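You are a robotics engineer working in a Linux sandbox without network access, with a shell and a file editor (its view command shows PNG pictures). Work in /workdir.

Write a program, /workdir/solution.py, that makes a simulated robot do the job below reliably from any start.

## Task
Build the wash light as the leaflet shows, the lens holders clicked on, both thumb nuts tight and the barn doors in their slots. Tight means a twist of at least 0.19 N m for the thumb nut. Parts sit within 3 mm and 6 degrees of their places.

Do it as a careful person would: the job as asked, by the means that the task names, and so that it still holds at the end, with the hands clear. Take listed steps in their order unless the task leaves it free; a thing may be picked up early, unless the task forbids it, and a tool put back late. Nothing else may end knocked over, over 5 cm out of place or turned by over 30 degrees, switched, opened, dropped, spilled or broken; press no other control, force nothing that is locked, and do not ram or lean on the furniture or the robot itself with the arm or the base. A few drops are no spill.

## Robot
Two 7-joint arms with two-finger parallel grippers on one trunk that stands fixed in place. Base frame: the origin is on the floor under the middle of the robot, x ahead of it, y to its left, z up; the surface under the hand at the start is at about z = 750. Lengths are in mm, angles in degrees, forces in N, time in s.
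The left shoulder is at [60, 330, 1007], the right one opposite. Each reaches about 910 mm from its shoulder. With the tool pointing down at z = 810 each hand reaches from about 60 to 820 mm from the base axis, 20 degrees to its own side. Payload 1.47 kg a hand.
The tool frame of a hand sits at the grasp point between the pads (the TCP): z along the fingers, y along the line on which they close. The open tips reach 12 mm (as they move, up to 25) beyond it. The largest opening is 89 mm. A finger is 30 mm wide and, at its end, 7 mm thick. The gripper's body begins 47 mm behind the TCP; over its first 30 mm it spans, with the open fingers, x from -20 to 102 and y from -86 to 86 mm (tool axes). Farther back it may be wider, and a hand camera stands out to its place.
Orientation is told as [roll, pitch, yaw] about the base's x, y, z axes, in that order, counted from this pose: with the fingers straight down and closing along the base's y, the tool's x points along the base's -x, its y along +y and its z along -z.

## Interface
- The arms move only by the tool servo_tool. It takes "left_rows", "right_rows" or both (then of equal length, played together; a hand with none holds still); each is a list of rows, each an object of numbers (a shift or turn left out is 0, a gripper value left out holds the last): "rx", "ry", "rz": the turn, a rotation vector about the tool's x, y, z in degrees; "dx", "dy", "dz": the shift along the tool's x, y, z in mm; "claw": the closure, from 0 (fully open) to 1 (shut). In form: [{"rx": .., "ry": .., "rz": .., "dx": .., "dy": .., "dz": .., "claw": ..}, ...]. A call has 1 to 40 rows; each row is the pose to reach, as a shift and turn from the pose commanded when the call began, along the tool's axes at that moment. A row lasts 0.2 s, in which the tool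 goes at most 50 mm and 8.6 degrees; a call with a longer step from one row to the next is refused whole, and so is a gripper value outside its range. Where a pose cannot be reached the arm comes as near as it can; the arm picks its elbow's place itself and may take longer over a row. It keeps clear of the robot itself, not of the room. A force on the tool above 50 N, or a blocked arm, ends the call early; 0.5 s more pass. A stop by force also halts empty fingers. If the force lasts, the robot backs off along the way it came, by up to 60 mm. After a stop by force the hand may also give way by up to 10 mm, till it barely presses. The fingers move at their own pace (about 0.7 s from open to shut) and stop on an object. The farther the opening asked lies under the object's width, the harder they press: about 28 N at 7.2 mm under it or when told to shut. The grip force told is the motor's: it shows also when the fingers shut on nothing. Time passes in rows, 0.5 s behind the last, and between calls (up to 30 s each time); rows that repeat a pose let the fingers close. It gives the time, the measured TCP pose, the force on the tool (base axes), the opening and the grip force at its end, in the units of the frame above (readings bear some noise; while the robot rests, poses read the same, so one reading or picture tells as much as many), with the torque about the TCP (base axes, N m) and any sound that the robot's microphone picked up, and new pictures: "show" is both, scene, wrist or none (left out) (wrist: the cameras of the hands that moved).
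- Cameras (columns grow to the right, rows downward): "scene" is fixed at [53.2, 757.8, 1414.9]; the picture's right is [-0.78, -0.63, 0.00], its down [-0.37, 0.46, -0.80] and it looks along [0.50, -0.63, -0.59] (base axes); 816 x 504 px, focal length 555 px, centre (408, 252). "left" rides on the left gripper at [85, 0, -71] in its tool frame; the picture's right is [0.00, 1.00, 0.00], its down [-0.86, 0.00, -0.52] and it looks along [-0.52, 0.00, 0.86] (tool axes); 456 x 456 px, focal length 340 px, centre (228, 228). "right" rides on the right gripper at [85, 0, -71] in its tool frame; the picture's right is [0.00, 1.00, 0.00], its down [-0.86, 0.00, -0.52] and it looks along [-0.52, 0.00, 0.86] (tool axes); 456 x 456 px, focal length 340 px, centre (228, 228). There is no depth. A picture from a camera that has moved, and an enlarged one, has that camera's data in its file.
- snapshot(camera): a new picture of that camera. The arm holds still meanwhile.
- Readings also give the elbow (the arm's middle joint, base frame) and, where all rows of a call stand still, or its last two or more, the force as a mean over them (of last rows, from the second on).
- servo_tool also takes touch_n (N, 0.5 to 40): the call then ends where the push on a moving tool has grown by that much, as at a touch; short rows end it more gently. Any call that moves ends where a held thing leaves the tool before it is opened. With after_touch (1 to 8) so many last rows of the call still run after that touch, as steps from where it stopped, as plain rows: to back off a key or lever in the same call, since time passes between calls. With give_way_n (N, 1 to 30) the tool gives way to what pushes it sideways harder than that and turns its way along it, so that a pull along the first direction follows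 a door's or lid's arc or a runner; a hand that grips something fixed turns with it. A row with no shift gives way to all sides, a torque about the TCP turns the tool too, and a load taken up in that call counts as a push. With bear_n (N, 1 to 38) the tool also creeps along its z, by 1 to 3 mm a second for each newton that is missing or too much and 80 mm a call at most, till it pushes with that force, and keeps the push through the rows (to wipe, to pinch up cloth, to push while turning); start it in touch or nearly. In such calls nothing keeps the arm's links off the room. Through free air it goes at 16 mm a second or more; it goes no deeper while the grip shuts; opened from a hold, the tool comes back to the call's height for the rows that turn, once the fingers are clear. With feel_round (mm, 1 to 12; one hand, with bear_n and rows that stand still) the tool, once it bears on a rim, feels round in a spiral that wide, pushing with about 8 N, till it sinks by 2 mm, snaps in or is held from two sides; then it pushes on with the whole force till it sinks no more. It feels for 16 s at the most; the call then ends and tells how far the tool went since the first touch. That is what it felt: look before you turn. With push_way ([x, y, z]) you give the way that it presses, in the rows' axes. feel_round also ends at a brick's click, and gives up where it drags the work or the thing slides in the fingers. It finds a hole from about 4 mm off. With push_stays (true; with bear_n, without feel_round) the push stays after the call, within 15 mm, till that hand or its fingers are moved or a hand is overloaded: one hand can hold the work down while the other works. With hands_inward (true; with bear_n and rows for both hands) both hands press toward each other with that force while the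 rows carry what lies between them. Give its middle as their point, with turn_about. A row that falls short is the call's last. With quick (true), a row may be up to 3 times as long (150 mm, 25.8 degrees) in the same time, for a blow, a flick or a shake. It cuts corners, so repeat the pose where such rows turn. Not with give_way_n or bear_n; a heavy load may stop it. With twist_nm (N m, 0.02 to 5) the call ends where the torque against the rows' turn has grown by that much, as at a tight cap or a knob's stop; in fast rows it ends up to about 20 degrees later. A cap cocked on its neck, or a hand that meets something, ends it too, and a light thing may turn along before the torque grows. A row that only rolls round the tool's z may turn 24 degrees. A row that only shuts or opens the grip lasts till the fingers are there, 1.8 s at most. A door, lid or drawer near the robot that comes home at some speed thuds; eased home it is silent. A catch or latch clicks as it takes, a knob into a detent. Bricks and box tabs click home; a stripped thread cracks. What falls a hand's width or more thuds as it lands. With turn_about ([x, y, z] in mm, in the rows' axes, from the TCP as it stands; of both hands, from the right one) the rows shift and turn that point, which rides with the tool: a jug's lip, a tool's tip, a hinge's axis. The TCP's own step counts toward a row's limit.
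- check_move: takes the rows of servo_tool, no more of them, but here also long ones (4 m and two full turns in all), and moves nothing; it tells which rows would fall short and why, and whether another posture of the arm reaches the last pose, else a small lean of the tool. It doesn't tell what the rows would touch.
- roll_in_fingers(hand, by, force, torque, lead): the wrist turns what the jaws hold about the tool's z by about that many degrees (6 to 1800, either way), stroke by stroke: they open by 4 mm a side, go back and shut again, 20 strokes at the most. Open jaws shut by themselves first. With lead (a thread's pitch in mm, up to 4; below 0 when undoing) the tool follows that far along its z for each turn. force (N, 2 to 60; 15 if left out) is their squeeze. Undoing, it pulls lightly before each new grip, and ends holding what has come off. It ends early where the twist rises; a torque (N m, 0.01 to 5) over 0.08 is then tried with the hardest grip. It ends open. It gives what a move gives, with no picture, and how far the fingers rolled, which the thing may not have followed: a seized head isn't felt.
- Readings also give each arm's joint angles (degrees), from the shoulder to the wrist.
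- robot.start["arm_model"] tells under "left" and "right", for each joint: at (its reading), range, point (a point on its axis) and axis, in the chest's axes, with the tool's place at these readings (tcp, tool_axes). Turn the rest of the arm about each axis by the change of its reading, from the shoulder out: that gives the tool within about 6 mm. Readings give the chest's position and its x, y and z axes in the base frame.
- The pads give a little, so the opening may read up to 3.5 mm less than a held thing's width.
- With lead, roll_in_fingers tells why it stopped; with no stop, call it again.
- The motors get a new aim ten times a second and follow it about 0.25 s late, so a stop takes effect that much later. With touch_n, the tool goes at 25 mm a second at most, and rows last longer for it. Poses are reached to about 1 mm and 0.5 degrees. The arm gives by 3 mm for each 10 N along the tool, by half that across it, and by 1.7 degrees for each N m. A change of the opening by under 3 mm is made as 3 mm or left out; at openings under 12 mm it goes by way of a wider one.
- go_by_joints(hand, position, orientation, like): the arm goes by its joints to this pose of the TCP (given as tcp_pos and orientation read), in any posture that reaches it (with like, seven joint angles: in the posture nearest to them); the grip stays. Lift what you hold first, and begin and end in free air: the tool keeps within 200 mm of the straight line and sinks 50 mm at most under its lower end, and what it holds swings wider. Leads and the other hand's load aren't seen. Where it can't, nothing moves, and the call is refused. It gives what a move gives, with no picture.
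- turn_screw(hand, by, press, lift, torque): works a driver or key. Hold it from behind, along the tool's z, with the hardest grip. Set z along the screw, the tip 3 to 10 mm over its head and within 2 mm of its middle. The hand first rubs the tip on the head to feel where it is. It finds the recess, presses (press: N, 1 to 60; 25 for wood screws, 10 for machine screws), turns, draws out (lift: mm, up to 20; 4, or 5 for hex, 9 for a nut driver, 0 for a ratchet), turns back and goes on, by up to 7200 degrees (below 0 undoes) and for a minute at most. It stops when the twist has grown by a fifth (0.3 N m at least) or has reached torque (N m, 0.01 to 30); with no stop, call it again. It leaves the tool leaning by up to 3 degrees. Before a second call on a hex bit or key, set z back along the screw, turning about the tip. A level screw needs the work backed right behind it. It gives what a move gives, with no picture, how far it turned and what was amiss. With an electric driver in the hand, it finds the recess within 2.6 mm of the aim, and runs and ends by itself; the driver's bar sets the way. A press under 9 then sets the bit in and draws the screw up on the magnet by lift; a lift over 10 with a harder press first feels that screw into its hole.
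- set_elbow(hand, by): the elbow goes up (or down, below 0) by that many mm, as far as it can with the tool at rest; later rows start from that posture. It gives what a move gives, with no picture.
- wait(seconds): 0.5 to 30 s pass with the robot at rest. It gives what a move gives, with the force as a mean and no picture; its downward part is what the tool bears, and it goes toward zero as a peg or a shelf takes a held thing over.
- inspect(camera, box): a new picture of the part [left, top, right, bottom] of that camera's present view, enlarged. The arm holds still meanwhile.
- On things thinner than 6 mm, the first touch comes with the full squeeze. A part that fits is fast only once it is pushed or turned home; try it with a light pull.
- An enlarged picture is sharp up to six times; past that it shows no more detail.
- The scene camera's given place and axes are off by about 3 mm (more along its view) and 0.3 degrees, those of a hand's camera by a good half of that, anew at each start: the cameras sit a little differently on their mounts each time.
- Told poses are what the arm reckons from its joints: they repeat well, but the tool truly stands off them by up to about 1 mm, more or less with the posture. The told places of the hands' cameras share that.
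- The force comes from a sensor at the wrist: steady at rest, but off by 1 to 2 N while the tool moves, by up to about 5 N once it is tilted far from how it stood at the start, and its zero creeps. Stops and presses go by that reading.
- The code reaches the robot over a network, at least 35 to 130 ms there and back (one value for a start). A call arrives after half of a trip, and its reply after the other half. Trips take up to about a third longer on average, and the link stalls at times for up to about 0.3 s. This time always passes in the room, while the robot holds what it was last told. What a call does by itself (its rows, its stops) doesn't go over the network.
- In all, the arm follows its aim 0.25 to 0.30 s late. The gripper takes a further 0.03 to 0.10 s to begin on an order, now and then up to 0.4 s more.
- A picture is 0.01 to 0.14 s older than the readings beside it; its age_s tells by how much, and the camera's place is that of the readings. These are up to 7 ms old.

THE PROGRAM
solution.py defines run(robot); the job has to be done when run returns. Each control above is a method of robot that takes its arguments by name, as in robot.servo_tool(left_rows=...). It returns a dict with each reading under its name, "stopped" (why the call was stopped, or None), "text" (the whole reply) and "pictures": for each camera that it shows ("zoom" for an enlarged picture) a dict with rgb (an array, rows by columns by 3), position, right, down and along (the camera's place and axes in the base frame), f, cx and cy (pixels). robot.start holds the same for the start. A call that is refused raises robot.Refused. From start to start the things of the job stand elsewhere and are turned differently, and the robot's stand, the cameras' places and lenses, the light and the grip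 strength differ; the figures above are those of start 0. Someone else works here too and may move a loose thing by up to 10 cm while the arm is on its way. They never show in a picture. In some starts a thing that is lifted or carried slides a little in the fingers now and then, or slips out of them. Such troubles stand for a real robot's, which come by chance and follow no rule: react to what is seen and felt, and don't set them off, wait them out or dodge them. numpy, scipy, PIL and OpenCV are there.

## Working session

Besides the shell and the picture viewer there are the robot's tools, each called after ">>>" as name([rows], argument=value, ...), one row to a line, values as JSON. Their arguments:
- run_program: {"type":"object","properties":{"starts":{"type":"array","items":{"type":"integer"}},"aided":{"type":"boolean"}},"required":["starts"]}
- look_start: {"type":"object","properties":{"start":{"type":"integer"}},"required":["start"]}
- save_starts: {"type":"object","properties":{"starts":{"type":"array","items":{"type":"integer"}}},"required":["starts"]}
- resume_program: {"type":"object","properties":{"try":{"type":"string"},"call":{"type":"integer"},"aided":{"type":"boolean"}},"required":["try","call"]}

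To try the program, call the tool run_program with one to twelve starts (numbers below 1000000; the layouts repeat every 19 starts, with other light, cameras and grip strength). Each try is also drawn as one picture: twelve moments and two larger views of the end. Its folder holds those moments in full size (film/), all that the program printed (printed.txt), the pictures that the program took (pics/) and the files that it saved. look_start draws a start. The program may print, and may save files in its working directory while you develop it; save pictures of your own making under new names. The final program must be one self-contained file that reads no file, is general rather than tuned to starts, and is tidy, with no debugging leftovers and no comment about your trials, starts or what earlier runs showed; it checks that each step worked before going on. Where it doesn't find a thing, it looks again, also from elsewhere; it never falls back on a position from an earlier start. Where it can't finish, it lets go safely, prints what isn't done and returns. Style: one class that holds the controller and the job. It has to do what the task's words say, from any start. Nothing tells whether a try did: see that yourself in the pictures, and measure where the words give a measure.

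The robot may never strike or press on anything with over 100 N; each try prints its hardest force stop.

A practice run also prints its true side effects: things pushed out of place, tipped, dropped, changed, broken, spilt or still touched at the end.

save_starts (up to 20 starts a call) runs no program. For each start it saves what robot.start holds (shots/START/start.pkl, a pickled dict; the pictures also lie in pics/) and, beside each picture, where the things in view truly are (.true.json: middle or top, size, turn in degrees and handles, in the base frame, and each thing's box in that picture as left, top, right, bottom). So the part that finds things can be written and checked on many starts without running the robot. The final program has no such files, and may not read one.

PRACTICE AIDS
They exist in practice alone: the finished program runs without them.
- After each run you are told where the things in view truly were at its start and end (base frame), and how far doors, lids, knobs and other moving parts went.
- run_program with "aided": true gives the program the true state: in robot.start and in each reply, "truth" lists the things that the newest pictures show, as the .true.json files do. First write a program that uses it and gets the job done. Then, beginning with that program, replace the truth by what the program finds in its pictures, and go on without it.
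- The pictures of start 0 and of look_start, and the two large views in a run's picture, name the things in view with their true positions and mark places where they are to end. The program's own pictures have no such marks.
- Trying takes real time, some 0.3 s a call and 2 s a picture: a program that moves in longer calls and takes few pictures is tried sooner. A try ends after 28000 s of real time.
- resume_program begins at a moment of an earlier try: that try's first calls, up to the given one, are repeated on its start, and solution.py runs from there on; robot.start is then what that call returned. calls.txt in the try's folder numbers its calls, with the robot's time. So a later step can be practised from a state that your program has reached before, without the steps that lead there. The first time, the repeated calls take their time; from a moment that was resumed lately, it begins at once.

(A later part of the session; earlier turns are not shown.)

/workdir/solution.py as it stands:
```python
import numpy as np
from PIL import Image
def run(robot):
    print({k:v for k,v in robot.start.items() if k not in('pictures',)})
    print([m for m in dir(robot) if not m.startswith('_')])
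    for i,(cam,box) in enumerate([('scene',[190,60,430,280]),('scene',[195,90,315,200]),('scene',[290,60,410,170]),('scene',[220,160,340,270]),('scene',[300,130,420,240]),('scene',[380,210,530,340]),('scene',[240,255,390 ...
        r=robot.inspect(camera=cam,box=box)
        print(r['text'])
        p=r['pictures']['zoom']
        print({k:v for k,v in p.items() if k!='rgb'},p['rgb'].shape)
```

View /workdir/pics/m0.png

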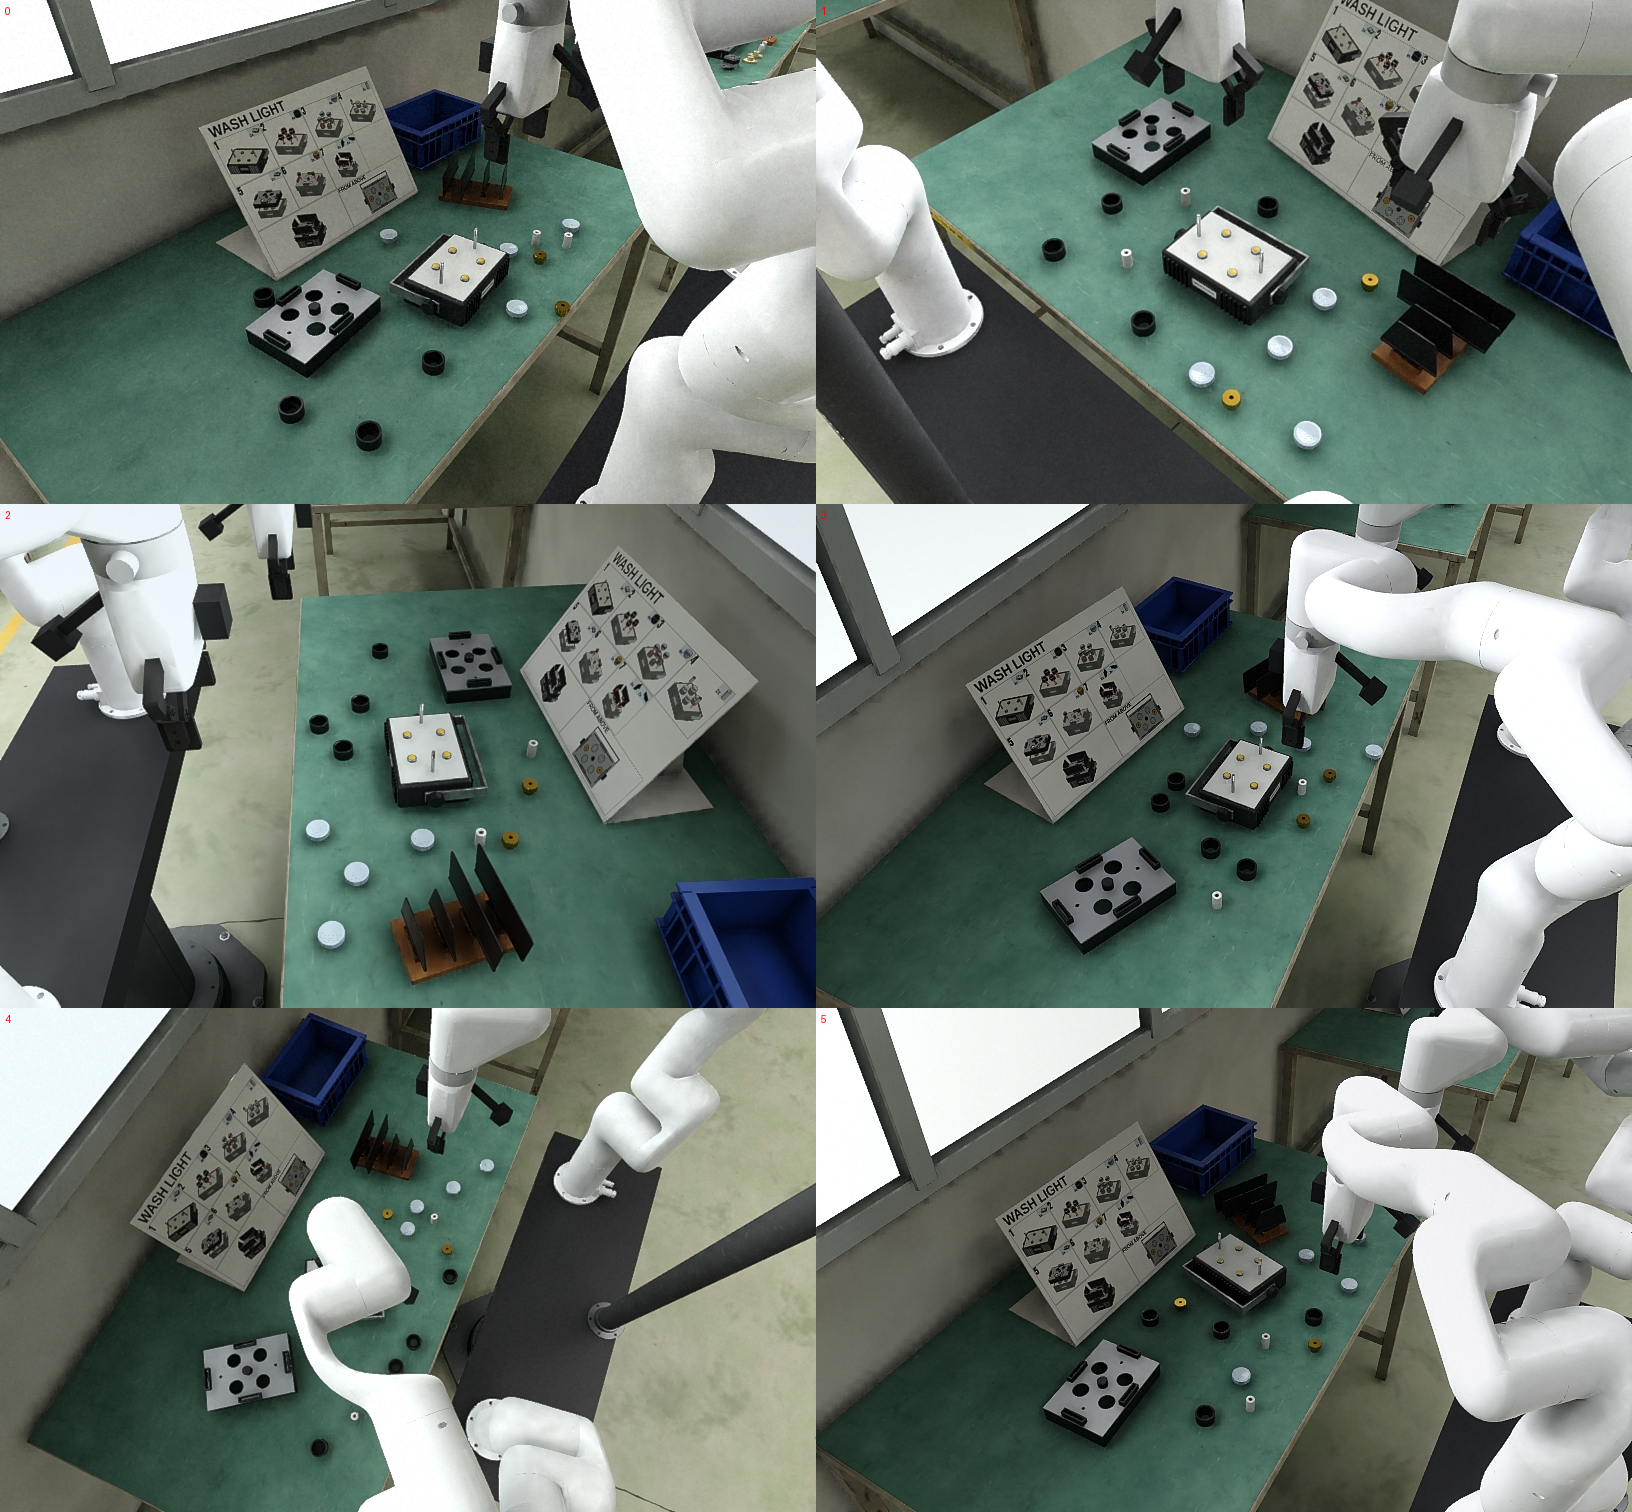

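View /workdir/pics/m6.png

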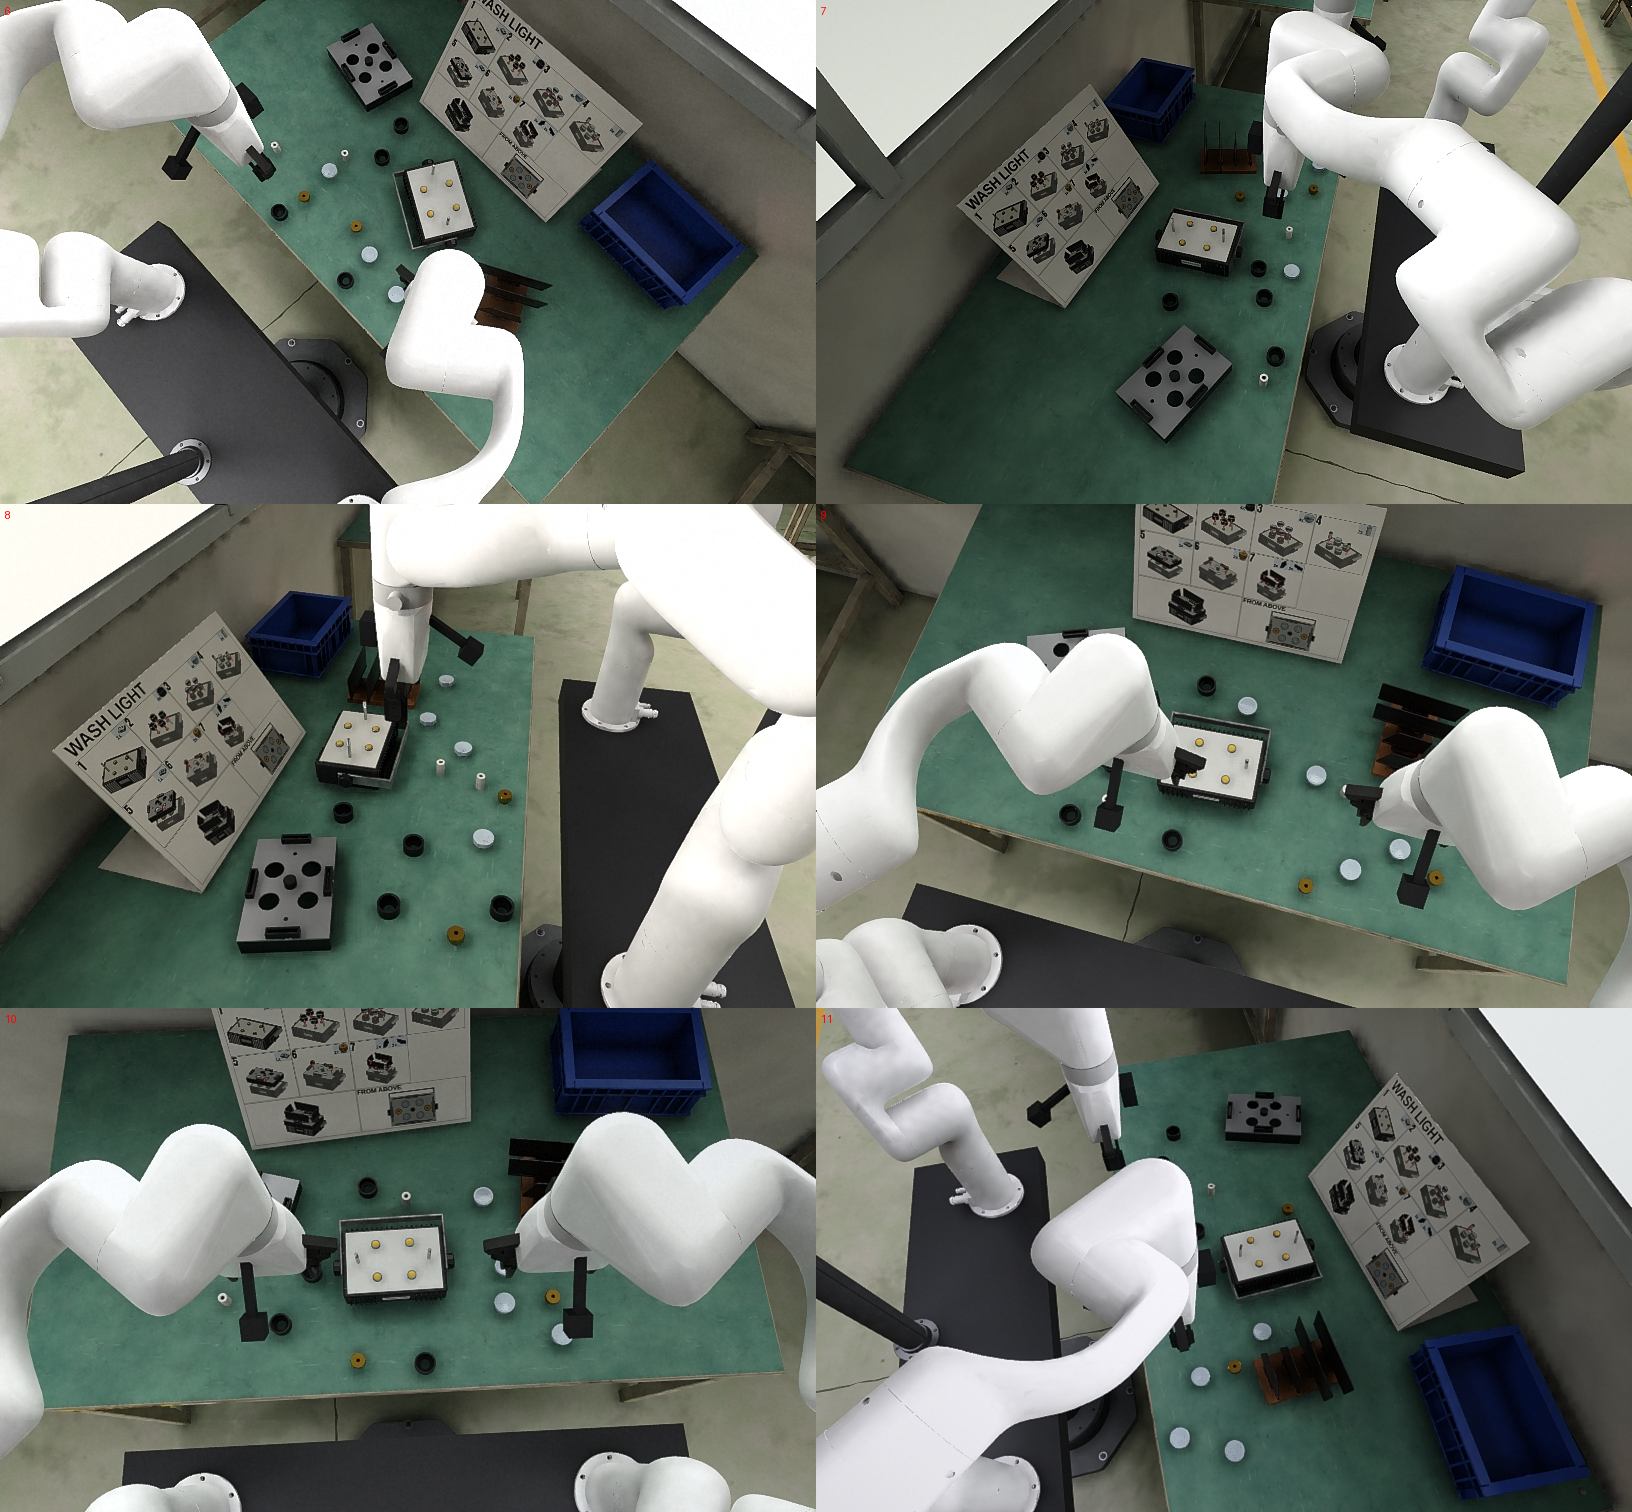

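View /workdir/pics/m12.png

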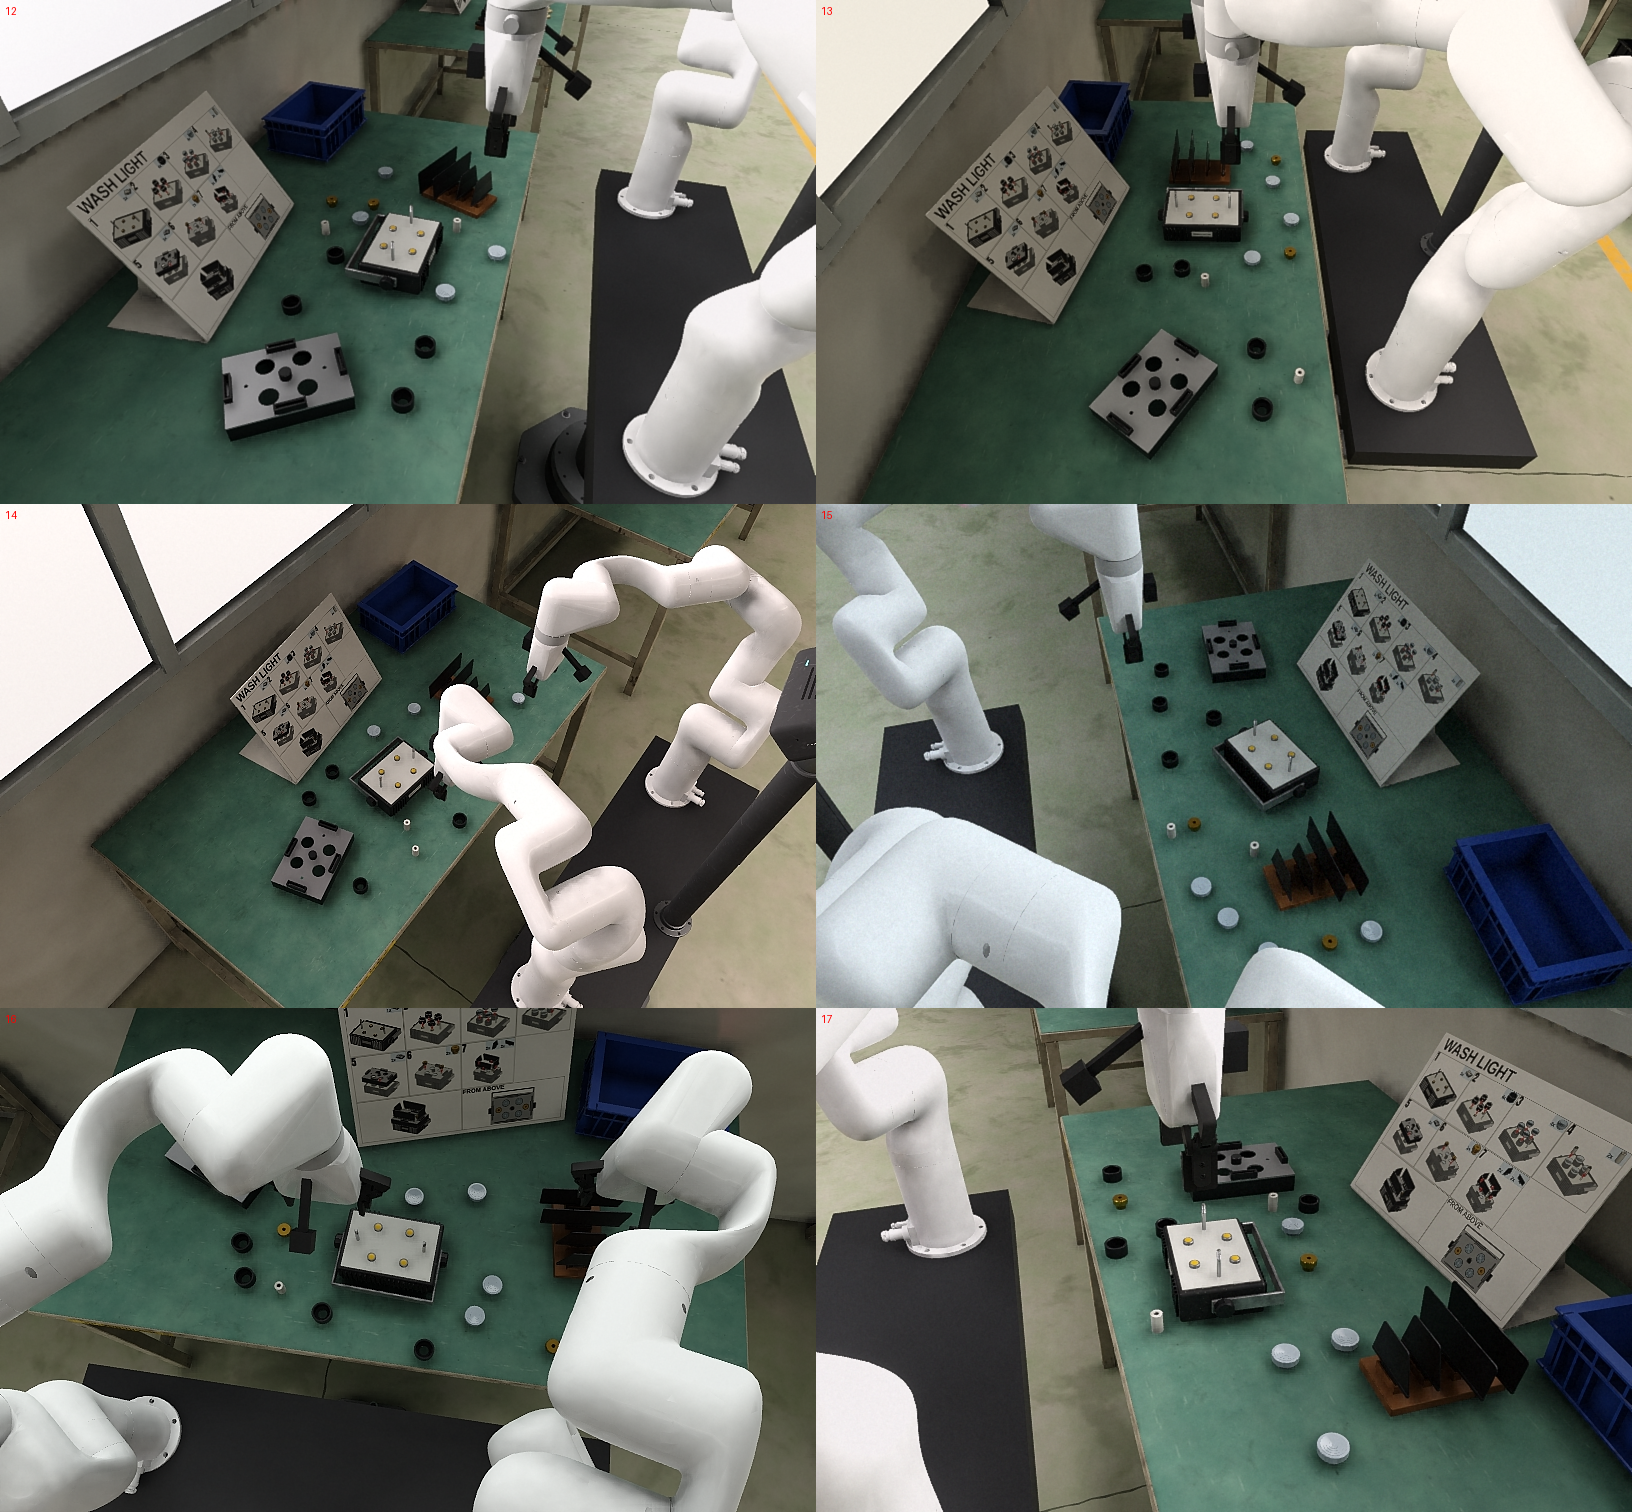

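```bash
cd /workdir && cat > dev0.py <<'E'
import numpy as np, pickle, time
from scipy.spatial.transform import Rotation as Rot
np.set_printoptions(precision=2,suppress=True,linewidth=200)
R0=np.diag([-1.,1,-1])
def ori(yaw,pitch=0,roll=0): return Rot.from_euler('xyz',[roll,pitch,yaw],degrees=True).as_matrix()@R0
CAMP=np.array([85.,0,-71]);CAMA=np.array([-.516,0,.8565])
class D:
    def __init__(s,robot):
        s.r=robot;s.st=dict(robot.start);s.n=0;s.log=[]
    def call(s,name,**k):
        o=getattr(s.r,name)(**k);s.st.update(o);s.n+=1
        if o.get('stopped'):print('STOP',s.n,name,o['stopped'])
        return o
    def pose(s,h):
        o=s.st[h+'_orientation'];return np.array(s.st[h+'_tcp_pos']),ori(o[2],o[1],o[0])
    def rows(s,h,p,R=None,step=45,claw=None):
        p0,Ra=s.pose(h);R=Ra if R is None else R
        d=Ra.T@(np.array(p)-p0);rv=Rot.from_matrix(Ra.T@R).as_rotvec(degrees=True)
        n=int(max(1,np.ceil(np.linalg.norm(d)/step),np.ceil(np.linalg.norm(rv)/8)))
        rows=[dict(zip(('dx','dy','dz','rx','ry','rz'),map(float,np.r_[d,rv]*(i+1)/n))) for i in range(n)]
        if claw is not None:
            for r in rows:r['claw']=claw
        return rows
    def move(s,h,p,R=None,step=45,claw=None,**k):
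        o=s.call('servo_tool',**{h+'_rows':s.rows(h,p,R,step,claw)},**k)
        q,Q=s.pose(h)
        print(s.n,h,'err',q-np.array(p),'ori',s.st[h+'_orientation'],'F',s.st[h+'_wrist_force'],'w',s.st[h+'_grip_width'],'j',s.st[h+'_joint angles'])
        return o
    def look(s,h,t,dist,yaw,pitch=0):
        R=ori(yaw,pitch);p=np.array(t)-R@(CAMP+dist*CAMA)
        s.move(h,p,R)
    def zoom(s,h,w,c=(228,228),tag=''):
        o=s.call('inspect',camera=h,box=[c[0]-w/2,c[1]-w/2,c[0]+w/2,c[1]+w/2])
        print('pic',s.n,tag)
        return o['pictures']['zoom']
E
cat dev0.py > solution.py; cat >> solution.py <<'E'
def run(robot):
    d=D(robot)
    d.move('right',[350,-300,1050])
    H=[475,92,800]
    d.look('left',[800,130,880],330,0,-25); 
    for c in [(140,150),(316,150),(140,300),(316,300)]: d.zoom('left',180,c,'leaflet')
    d.look('left',H,260,0,0); d.zoom('left',300,tag='housing')
    d.look('left',H,260,90,0); d.zoom('left',300,tag='housing')
    d.look('left',H,260,180,0); d.zoom('left',300,tag='housing')
    d.look('left',H,260,90,0);
    d.look('left',H,260,0,31); d.zoom('left',300,tag='housing top')
    C=[601,320,780]
    d.look('left',C,260,30,0); d.zoom('left',300,tag='cover')
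    d.look('left',C,260,90,0); d.zoom('left',300,tag='cover')
    d.look('left',C,260,90,31); d.zoom('left',300,tag='cover')
    O=[394,269,760]
    d.look('left',O,200,90,31); d.zoom('left',80,tag='holder')
    d.look('left',O,200,90,0); d.zoom('left',80,tag='holder')
    d.move('left',[350,350,1050],ori(30))
    for name,O in [('lens',[397,-218,758]),('spacer',[376,-158,765]),('nut',[400,-68,760])]:
        d.look('right',O,200,-20,31); d.zoom('right',80,tag=name)
        d.look('right',O,200,-20,0); d.zoom('right',80,tag=name)
        d.look('right',O,260,-20,-30); d.zoom('right',76,tag=name)
    O=[630,-210,800]
    d.look('right',O,260,0,0); d.zoom('right',300,tag='rack')
    d.look('right',O,260,-68,0); d.zoom('right',300,tag='rack')
    d.look('right',O,300,22,-25); d.zoom('right',200,tag='rack')
E
```

```text
(no output)
```

>>> run_program(starts=[0])

```text
start 0: the program ran to its end; ended at 56 s after 50 calls; force stops 0; side effects: none; picture: runs/003_start0/film.png
truly, at the start (base frame, mm): wash light housing middle [483.0, 92.0, 800.0], turned -85.0 degrees; frosted lens middle [355.0, 81.0, 758.0], turned -22.0 degrees; frosted lens middle [397.0, -218.0, 758.0], turned 162.0 degrees; frosted lens middle [670.0, 53.0, 758.0], turned 176.0 degrees; frosted lens middle [454.0, -59.0, 758.0], turned -159.0 degrees; front cover middle [601.0, 320.0, 774.0], turned 94.0 degrees; cover spacer middle [429.0, -125.0, 765.0], turned -96.0 degrees; cover spacer middle [376.0, -158.0, 765.0], turned -136.0 degrees; long barn door middle [685.0, -186.0, 800.0], turned -68.0 degrees; long barn door middle [648.0, -202.0, 800.0], turned -68.0 degrees; short barn door middle [610.0, -217.0, 800.0], turned -68.0 degrees; short barn door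 middle [573.0, -232.0, 800.0], turned -68.0 degrees; lens holder middle [719.0, 335.0, 760.0], turned -72.0 degrees; lens holder middle [498.0, 466.0, 760.0], turned -122.0 degrees; lens holder middle [394.0, 269.0, 760.0], turned 105.0 degrees; lens holder middle [383.0, 430.0, 760.0], turned -67.0 degrees
truly, at the end (base frame, mm): wash light housing middle [483.0, 92.0, 800.0], turned -85.0 degrees; frosted lens middle [355.0, 81.0, 758.0], turned -22.0 degrees; frosted lens middle [397.0, -218.0, 758.0], turned 162.0 degrees; frosted lens middle [670.0, 53.0, 758.0], turned 176.0 degrees; frosted lens middle [454.0, -59.0, 758.0], turned -159.0 degrees; front cover middle [601.0, 320.0, 774.0], turned 94.0 degrees; cover spacer middle [429.0, -125.0, 765.0], turned -96.0 degrees; cover spacer middle [376.0, -158.0, 765.0], turned -136.0 degrees; long barn door middle [685.0, -186.0, 800.0], turned -68.0 degrees; long barn door middle [648.0, -202.0, 800.0], turned -68.0 degrees; short barn door middle [610.0, -217.0, 800.0], turned -68.0 degrees; short barn door middle [573.0, -232.0, 800.0], turned -68.0 degrees; lens holder middle [719.0, 335.0, 760.0], turned -72.0 degrees; lens holder middle [498.0, 466.0, 760.0], turned -122.0 degrees; lens holder middle [394.0, 269.0, 760.0], turned 105.0 degrees; lens holder middle [383.0, 430.0, 760.0], turned -67.0 degrees
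 0.0, -0.2] w 88.9 j [35.4, 9.1, -33.1, 113.6, 5.7, 59.1, -150.1]
pic 17 cover
18 left err [ 1.   -0.44  0.41] ori [-0.1, -0.3, 89.9] F [-0.5, 0.2, 0.1] w 88.9 j [41.7, 20.2, -40.3, 102.2, 14.2, 62.8, -93.5]
pic 19 cover
20 left err [-0.1  -0.29 -0.94] ori [0.0, 31.1, 89.9] F [-0.4, 0.0, 0.0] w 88.9 j [15.9, 25.0, -37.2, 97.1, 44.7, 79.8, -125.4]
pic 21 cover
22 left err [0.2  0.64 0.45] ori [0.0, 31.1, 89.9] F [-0.4, 0.0, 0.0] w 88.9 j [22.9, -12.0, -35.4, 150.3, 31.1, 50.6, -123.9]
pic 23 holder
24 left err [-0.2 -0.5  0.3] ori [-0.2, -0.1, 90.1] F [-0.2, -0.1, -0.1] w 88.9 j [20.5, -15.1, -7.1, 151.7, -2.9, 43.1, -74.2]
pic 25 holder
26 left err [ 0.3  0.9 -0.3] ori [-0.4, 0.1, 29.8] F [-0.5, 0.1, 0.0] w 88.9 j [27.4, -41.2, -22.5, 135.4, -14.3, 83.6, -138.4]
27 right err [-0.48 -1.17 -0.55] ori [0.2, 30.9, -19.7] F [0.1, -0.1, 0.2] w 88.9 j [47.3, 19.2, -43.4, 118.0, 24.7, 79.4, -169.5]
pic 28 lens
29 right err [0.3  0.28 0.4 ] ori [-0.1, 0.3, -20.3] F [-0.1, -0.3, 0.0] w 88.9 j [56.5, -18.1, -36.9, 151.3, -15.3, 44.6, -127.7]
pic 30 lens
31 right err [-0.92  0.2   0.01] ori [0.1, -30.2, -20.0] F [0.1, -0.1, 0.2] w 88.9 j [50.1, -40.2, 1.6, 173.7, -41.5, 44.0, -78.8]
pic 32 lens
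33 right err [ 1.02  0.43 -0.95] ori [-0.3, 30.9, -20.0] F [0.1, 0.0, 0.1] w 88.9 j [59.3, 17.9, -47.5, 119.5, 28.2, 78.9, -163.3]
pic 34 spacer
35 right err [-0.6  -0.42  0.6 ] ori [0.1, 0.2, -20.3] F [-0.1, -0.4, -0.1] w 88.9 j [66.6, -18.0, -36.3, 150.0, -14.5, 45.5, -117.9]
pic 36 spacer
37 right err [-0.42 -0.8  -0.19] ori [-0.1, -30.4, -19.6] F [-0.1, -0.4, 0.1] w 88.9 j [63.0, -29.0, 1.1, 164.4, -41.0, 49.0, -67.6]
pic 38 spacer
39 right err [ 0.52 -0.07 -1.05] ori [0.0, 31.2, -20.1] F [0.2, -0.2, 0.1] w 88.9 j [56.3, 26.4, -37.8, 107.6, 34.9, 80.9, -156.8]
pic 40 nut
41 right err [-0.4   0.38  0.5 ] ori [0.3, 0.2, -20.0] F [0.2, 0.0, 0.4] w 88.9 j [78.8, -0.7, -39.1, 136.6, -0.1, 43.7, -120.2]
pic 42 nut
43 right err [ 0.48  0.3  -0.09] ori [-0.1, -29.9, -20.0] F [0.3, -0.2, 0.3] w 88.9 j [83.6, -8.0, -17.0, 146.2, -44.6, 49.4, -61.0]
pic 44 nut
45 right err [-0.34  0.9   0.01] ori [-0.2, 0.2, 0.3] F [-0.4, 0.9, -0.4] w 88.9 j [50.1, 17.0, -41.6, 102.8, 12.2, 65.1, -175.7]
pic 46 rack
47 right err [ 0.32 -1.08  1.01] ori [0.1, 0.0, -68.4] F [-0.2, -0.3, -0.2] w 88.9 j [54.5, 28.4, -47.8, 91.3, 22.1, 70.0, -109.0]
pic 48 rack
49 right err [ 0.12  0.14 -0.83] ori [-0.1, -25.2, 22.5] F [-0.1, -0.3, 0.2] w 88.9 j [63.7, -29.6, -58.2, 146.6, -36.6, 29.4, -169.7]
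pic 50 rack
```

```bash
cd /workdir && head -17 runs/003_start0/printed.txt; cat > mont.py <<'E'
import sys,glob,os
from PIL import Image, ImageDraw
def mont(files,out,cols=3,size=None):
    ims=[Image.open(f).convert('RGB') for f in files]
    if size: ims=[im.resize((size,size*im.size[1]//im.size[0])) for im in ims]
    w=max(i.size[0] for i in ims);h=max(i.size[1] for i in ims)
    W=Image.new('RGB',(w*cols,h*((len(ims)+cols-1)//cols)))
    for i,(f,im) in enumerate(zip(files,ims)):
        ImageDraw.Draw(im).text((4,4),os.path.basename(f),fill=(255,0,0));W.paste(im,((i%cols)*w,(i//cols)*h))
    W.save(out)
if __name__=='__main__':
    run,out,cols=sys.argv[1:4]
    fs=[]
    for n in sys.argv[4:]: fs+=sorted(glob.glob(f'runs/{run}*/pics/{int(n):03d}_*.png'))
    mont(fs,'pics/'+out+'.png',int(cols))
E
ls runs/003_start0/pics | grep png | tr '\n' ' '
```

```text
1 right err [ 0.4 -0.1  0.7] ori [0.0, 0.1, 0.0] F [-0.3, -0.3, 0.4] w 88.9 j [44.4, -42.9, -26.8, 134.9, -17.9, 85.1, -154.3]
2 left err [0.03 0.3  0.13] ori [-0.1, -24.9, 0.0] F [0.0, -0.1, -0.1] w 88.9 j [54.3, 9.8, -34.9, 104.2, -4.3, 44.4, -156.6]
pic 3 leaflet
pic 4 leaflet
pic 5 leaflet
pic 6 leaflet
7 left err [-0.44 -0.8  -0.19] ori [0.0, -0.3, 0.0] F [0.1, 0.0, 0.3] w 88.9 j [59.8, -6.0, -25.8, 125.7, -3.2, 59.6, -144.3]
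pic 8 housing
9 left err [ 0.5  -0.04 -0.99] ori [0.5, -0.2, 90.2] F [0.0, 0.0, 0.2] w 88.9 j [64.6, 9.2, -31.8, 110.0, 5.5, 62.8, -59.3]
pic 10 housing
11 left err [ 0.14 -0.2   0.51] ori [0.1, -0.1, 179.9] F [-0.3, 0.0, 0.0] w 88.9 j [66.4, 14.1, -43.0, 106.2, 10.8, 63.8, 19.3]
pic 12 housing
13 left err [-0.3   0.76 -0.59] ori [-0.2, 0.2, 90.1] F [-0.2, 0.1, -0.3] w 88.9 j [61.9, 8.1, -28.7, 111.1, 4.4, 61.6, -58.5]
14 left err [ 0.01 -1.1   0.86] ori [0.1, 30.7, -0.2] F [-0.3, 0.0, 0.1] w 88.9 j [36.4, 35.7, -21.5, 70.8, 20.7, 105.5, -164.7]
pic 15 housing top
16 left err [-0.73  0.78 -0.39] ori [0.2, 0.1, 30.2] F [-0.6, 0.0, -0.2] w 88.9 j [35.4, 9.1, -33.1, 113.6, 5.7, 59.1, -150.1]
pic 17 cover
000_left.png 000_right.png 000_scene.png 003_zoom.png 004_zoom.png 005_zoom.png 006_zoom.png 009_zoom.png 011_zoom.png 014_zoom.png 018_zoom.png 020_zoom.png 022_zoom.png 025_zoom.png 027_zoom.png 029_zoom.png 033_zoom.png 035_zoom.png 038_zoom.png 040_zoom.png 042_zoom.png 045_zoom.png 047_zoom.png 049_zoom.png 052_zoom.png 054_zoom.png 056_zoom.png 059_zoom.png 
```

```bash
cd /workdir && head -20 runs/003_start0/calls.txt; python3 mont.py 003 a 2 3 4 5 6; python3 mont.py 003 b 3 9 11 14 18 20 22 25 27 29; python3 mont.py 003 c 3 33 35 38 40 42 45 47 49 52; python3 mont.py 003 d 3 54 56 59
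```

```text
1 2.4 s servo_tool
2 4.4 s servo_tool
3 4.5 s inspect
4 4.5 s inspect
5 4.6 s inspect
6 4.7 s inspect
7 6.6 s servo_tool
8 6.7 s inspect
9 9.7 s servo_tool
10 9.8 s inspect
11 12.8 s servo_tool
12 12.8 s inspect
13 15.8 s servo_tool
14 19.0 s servo_tool
15 19.0 s inspect
16 20.9 s servo_tool
17 20.9 s inspect
18 23.1 s servo_tool
19 23.2 s inspect
20 25.4 s servo_tool
```

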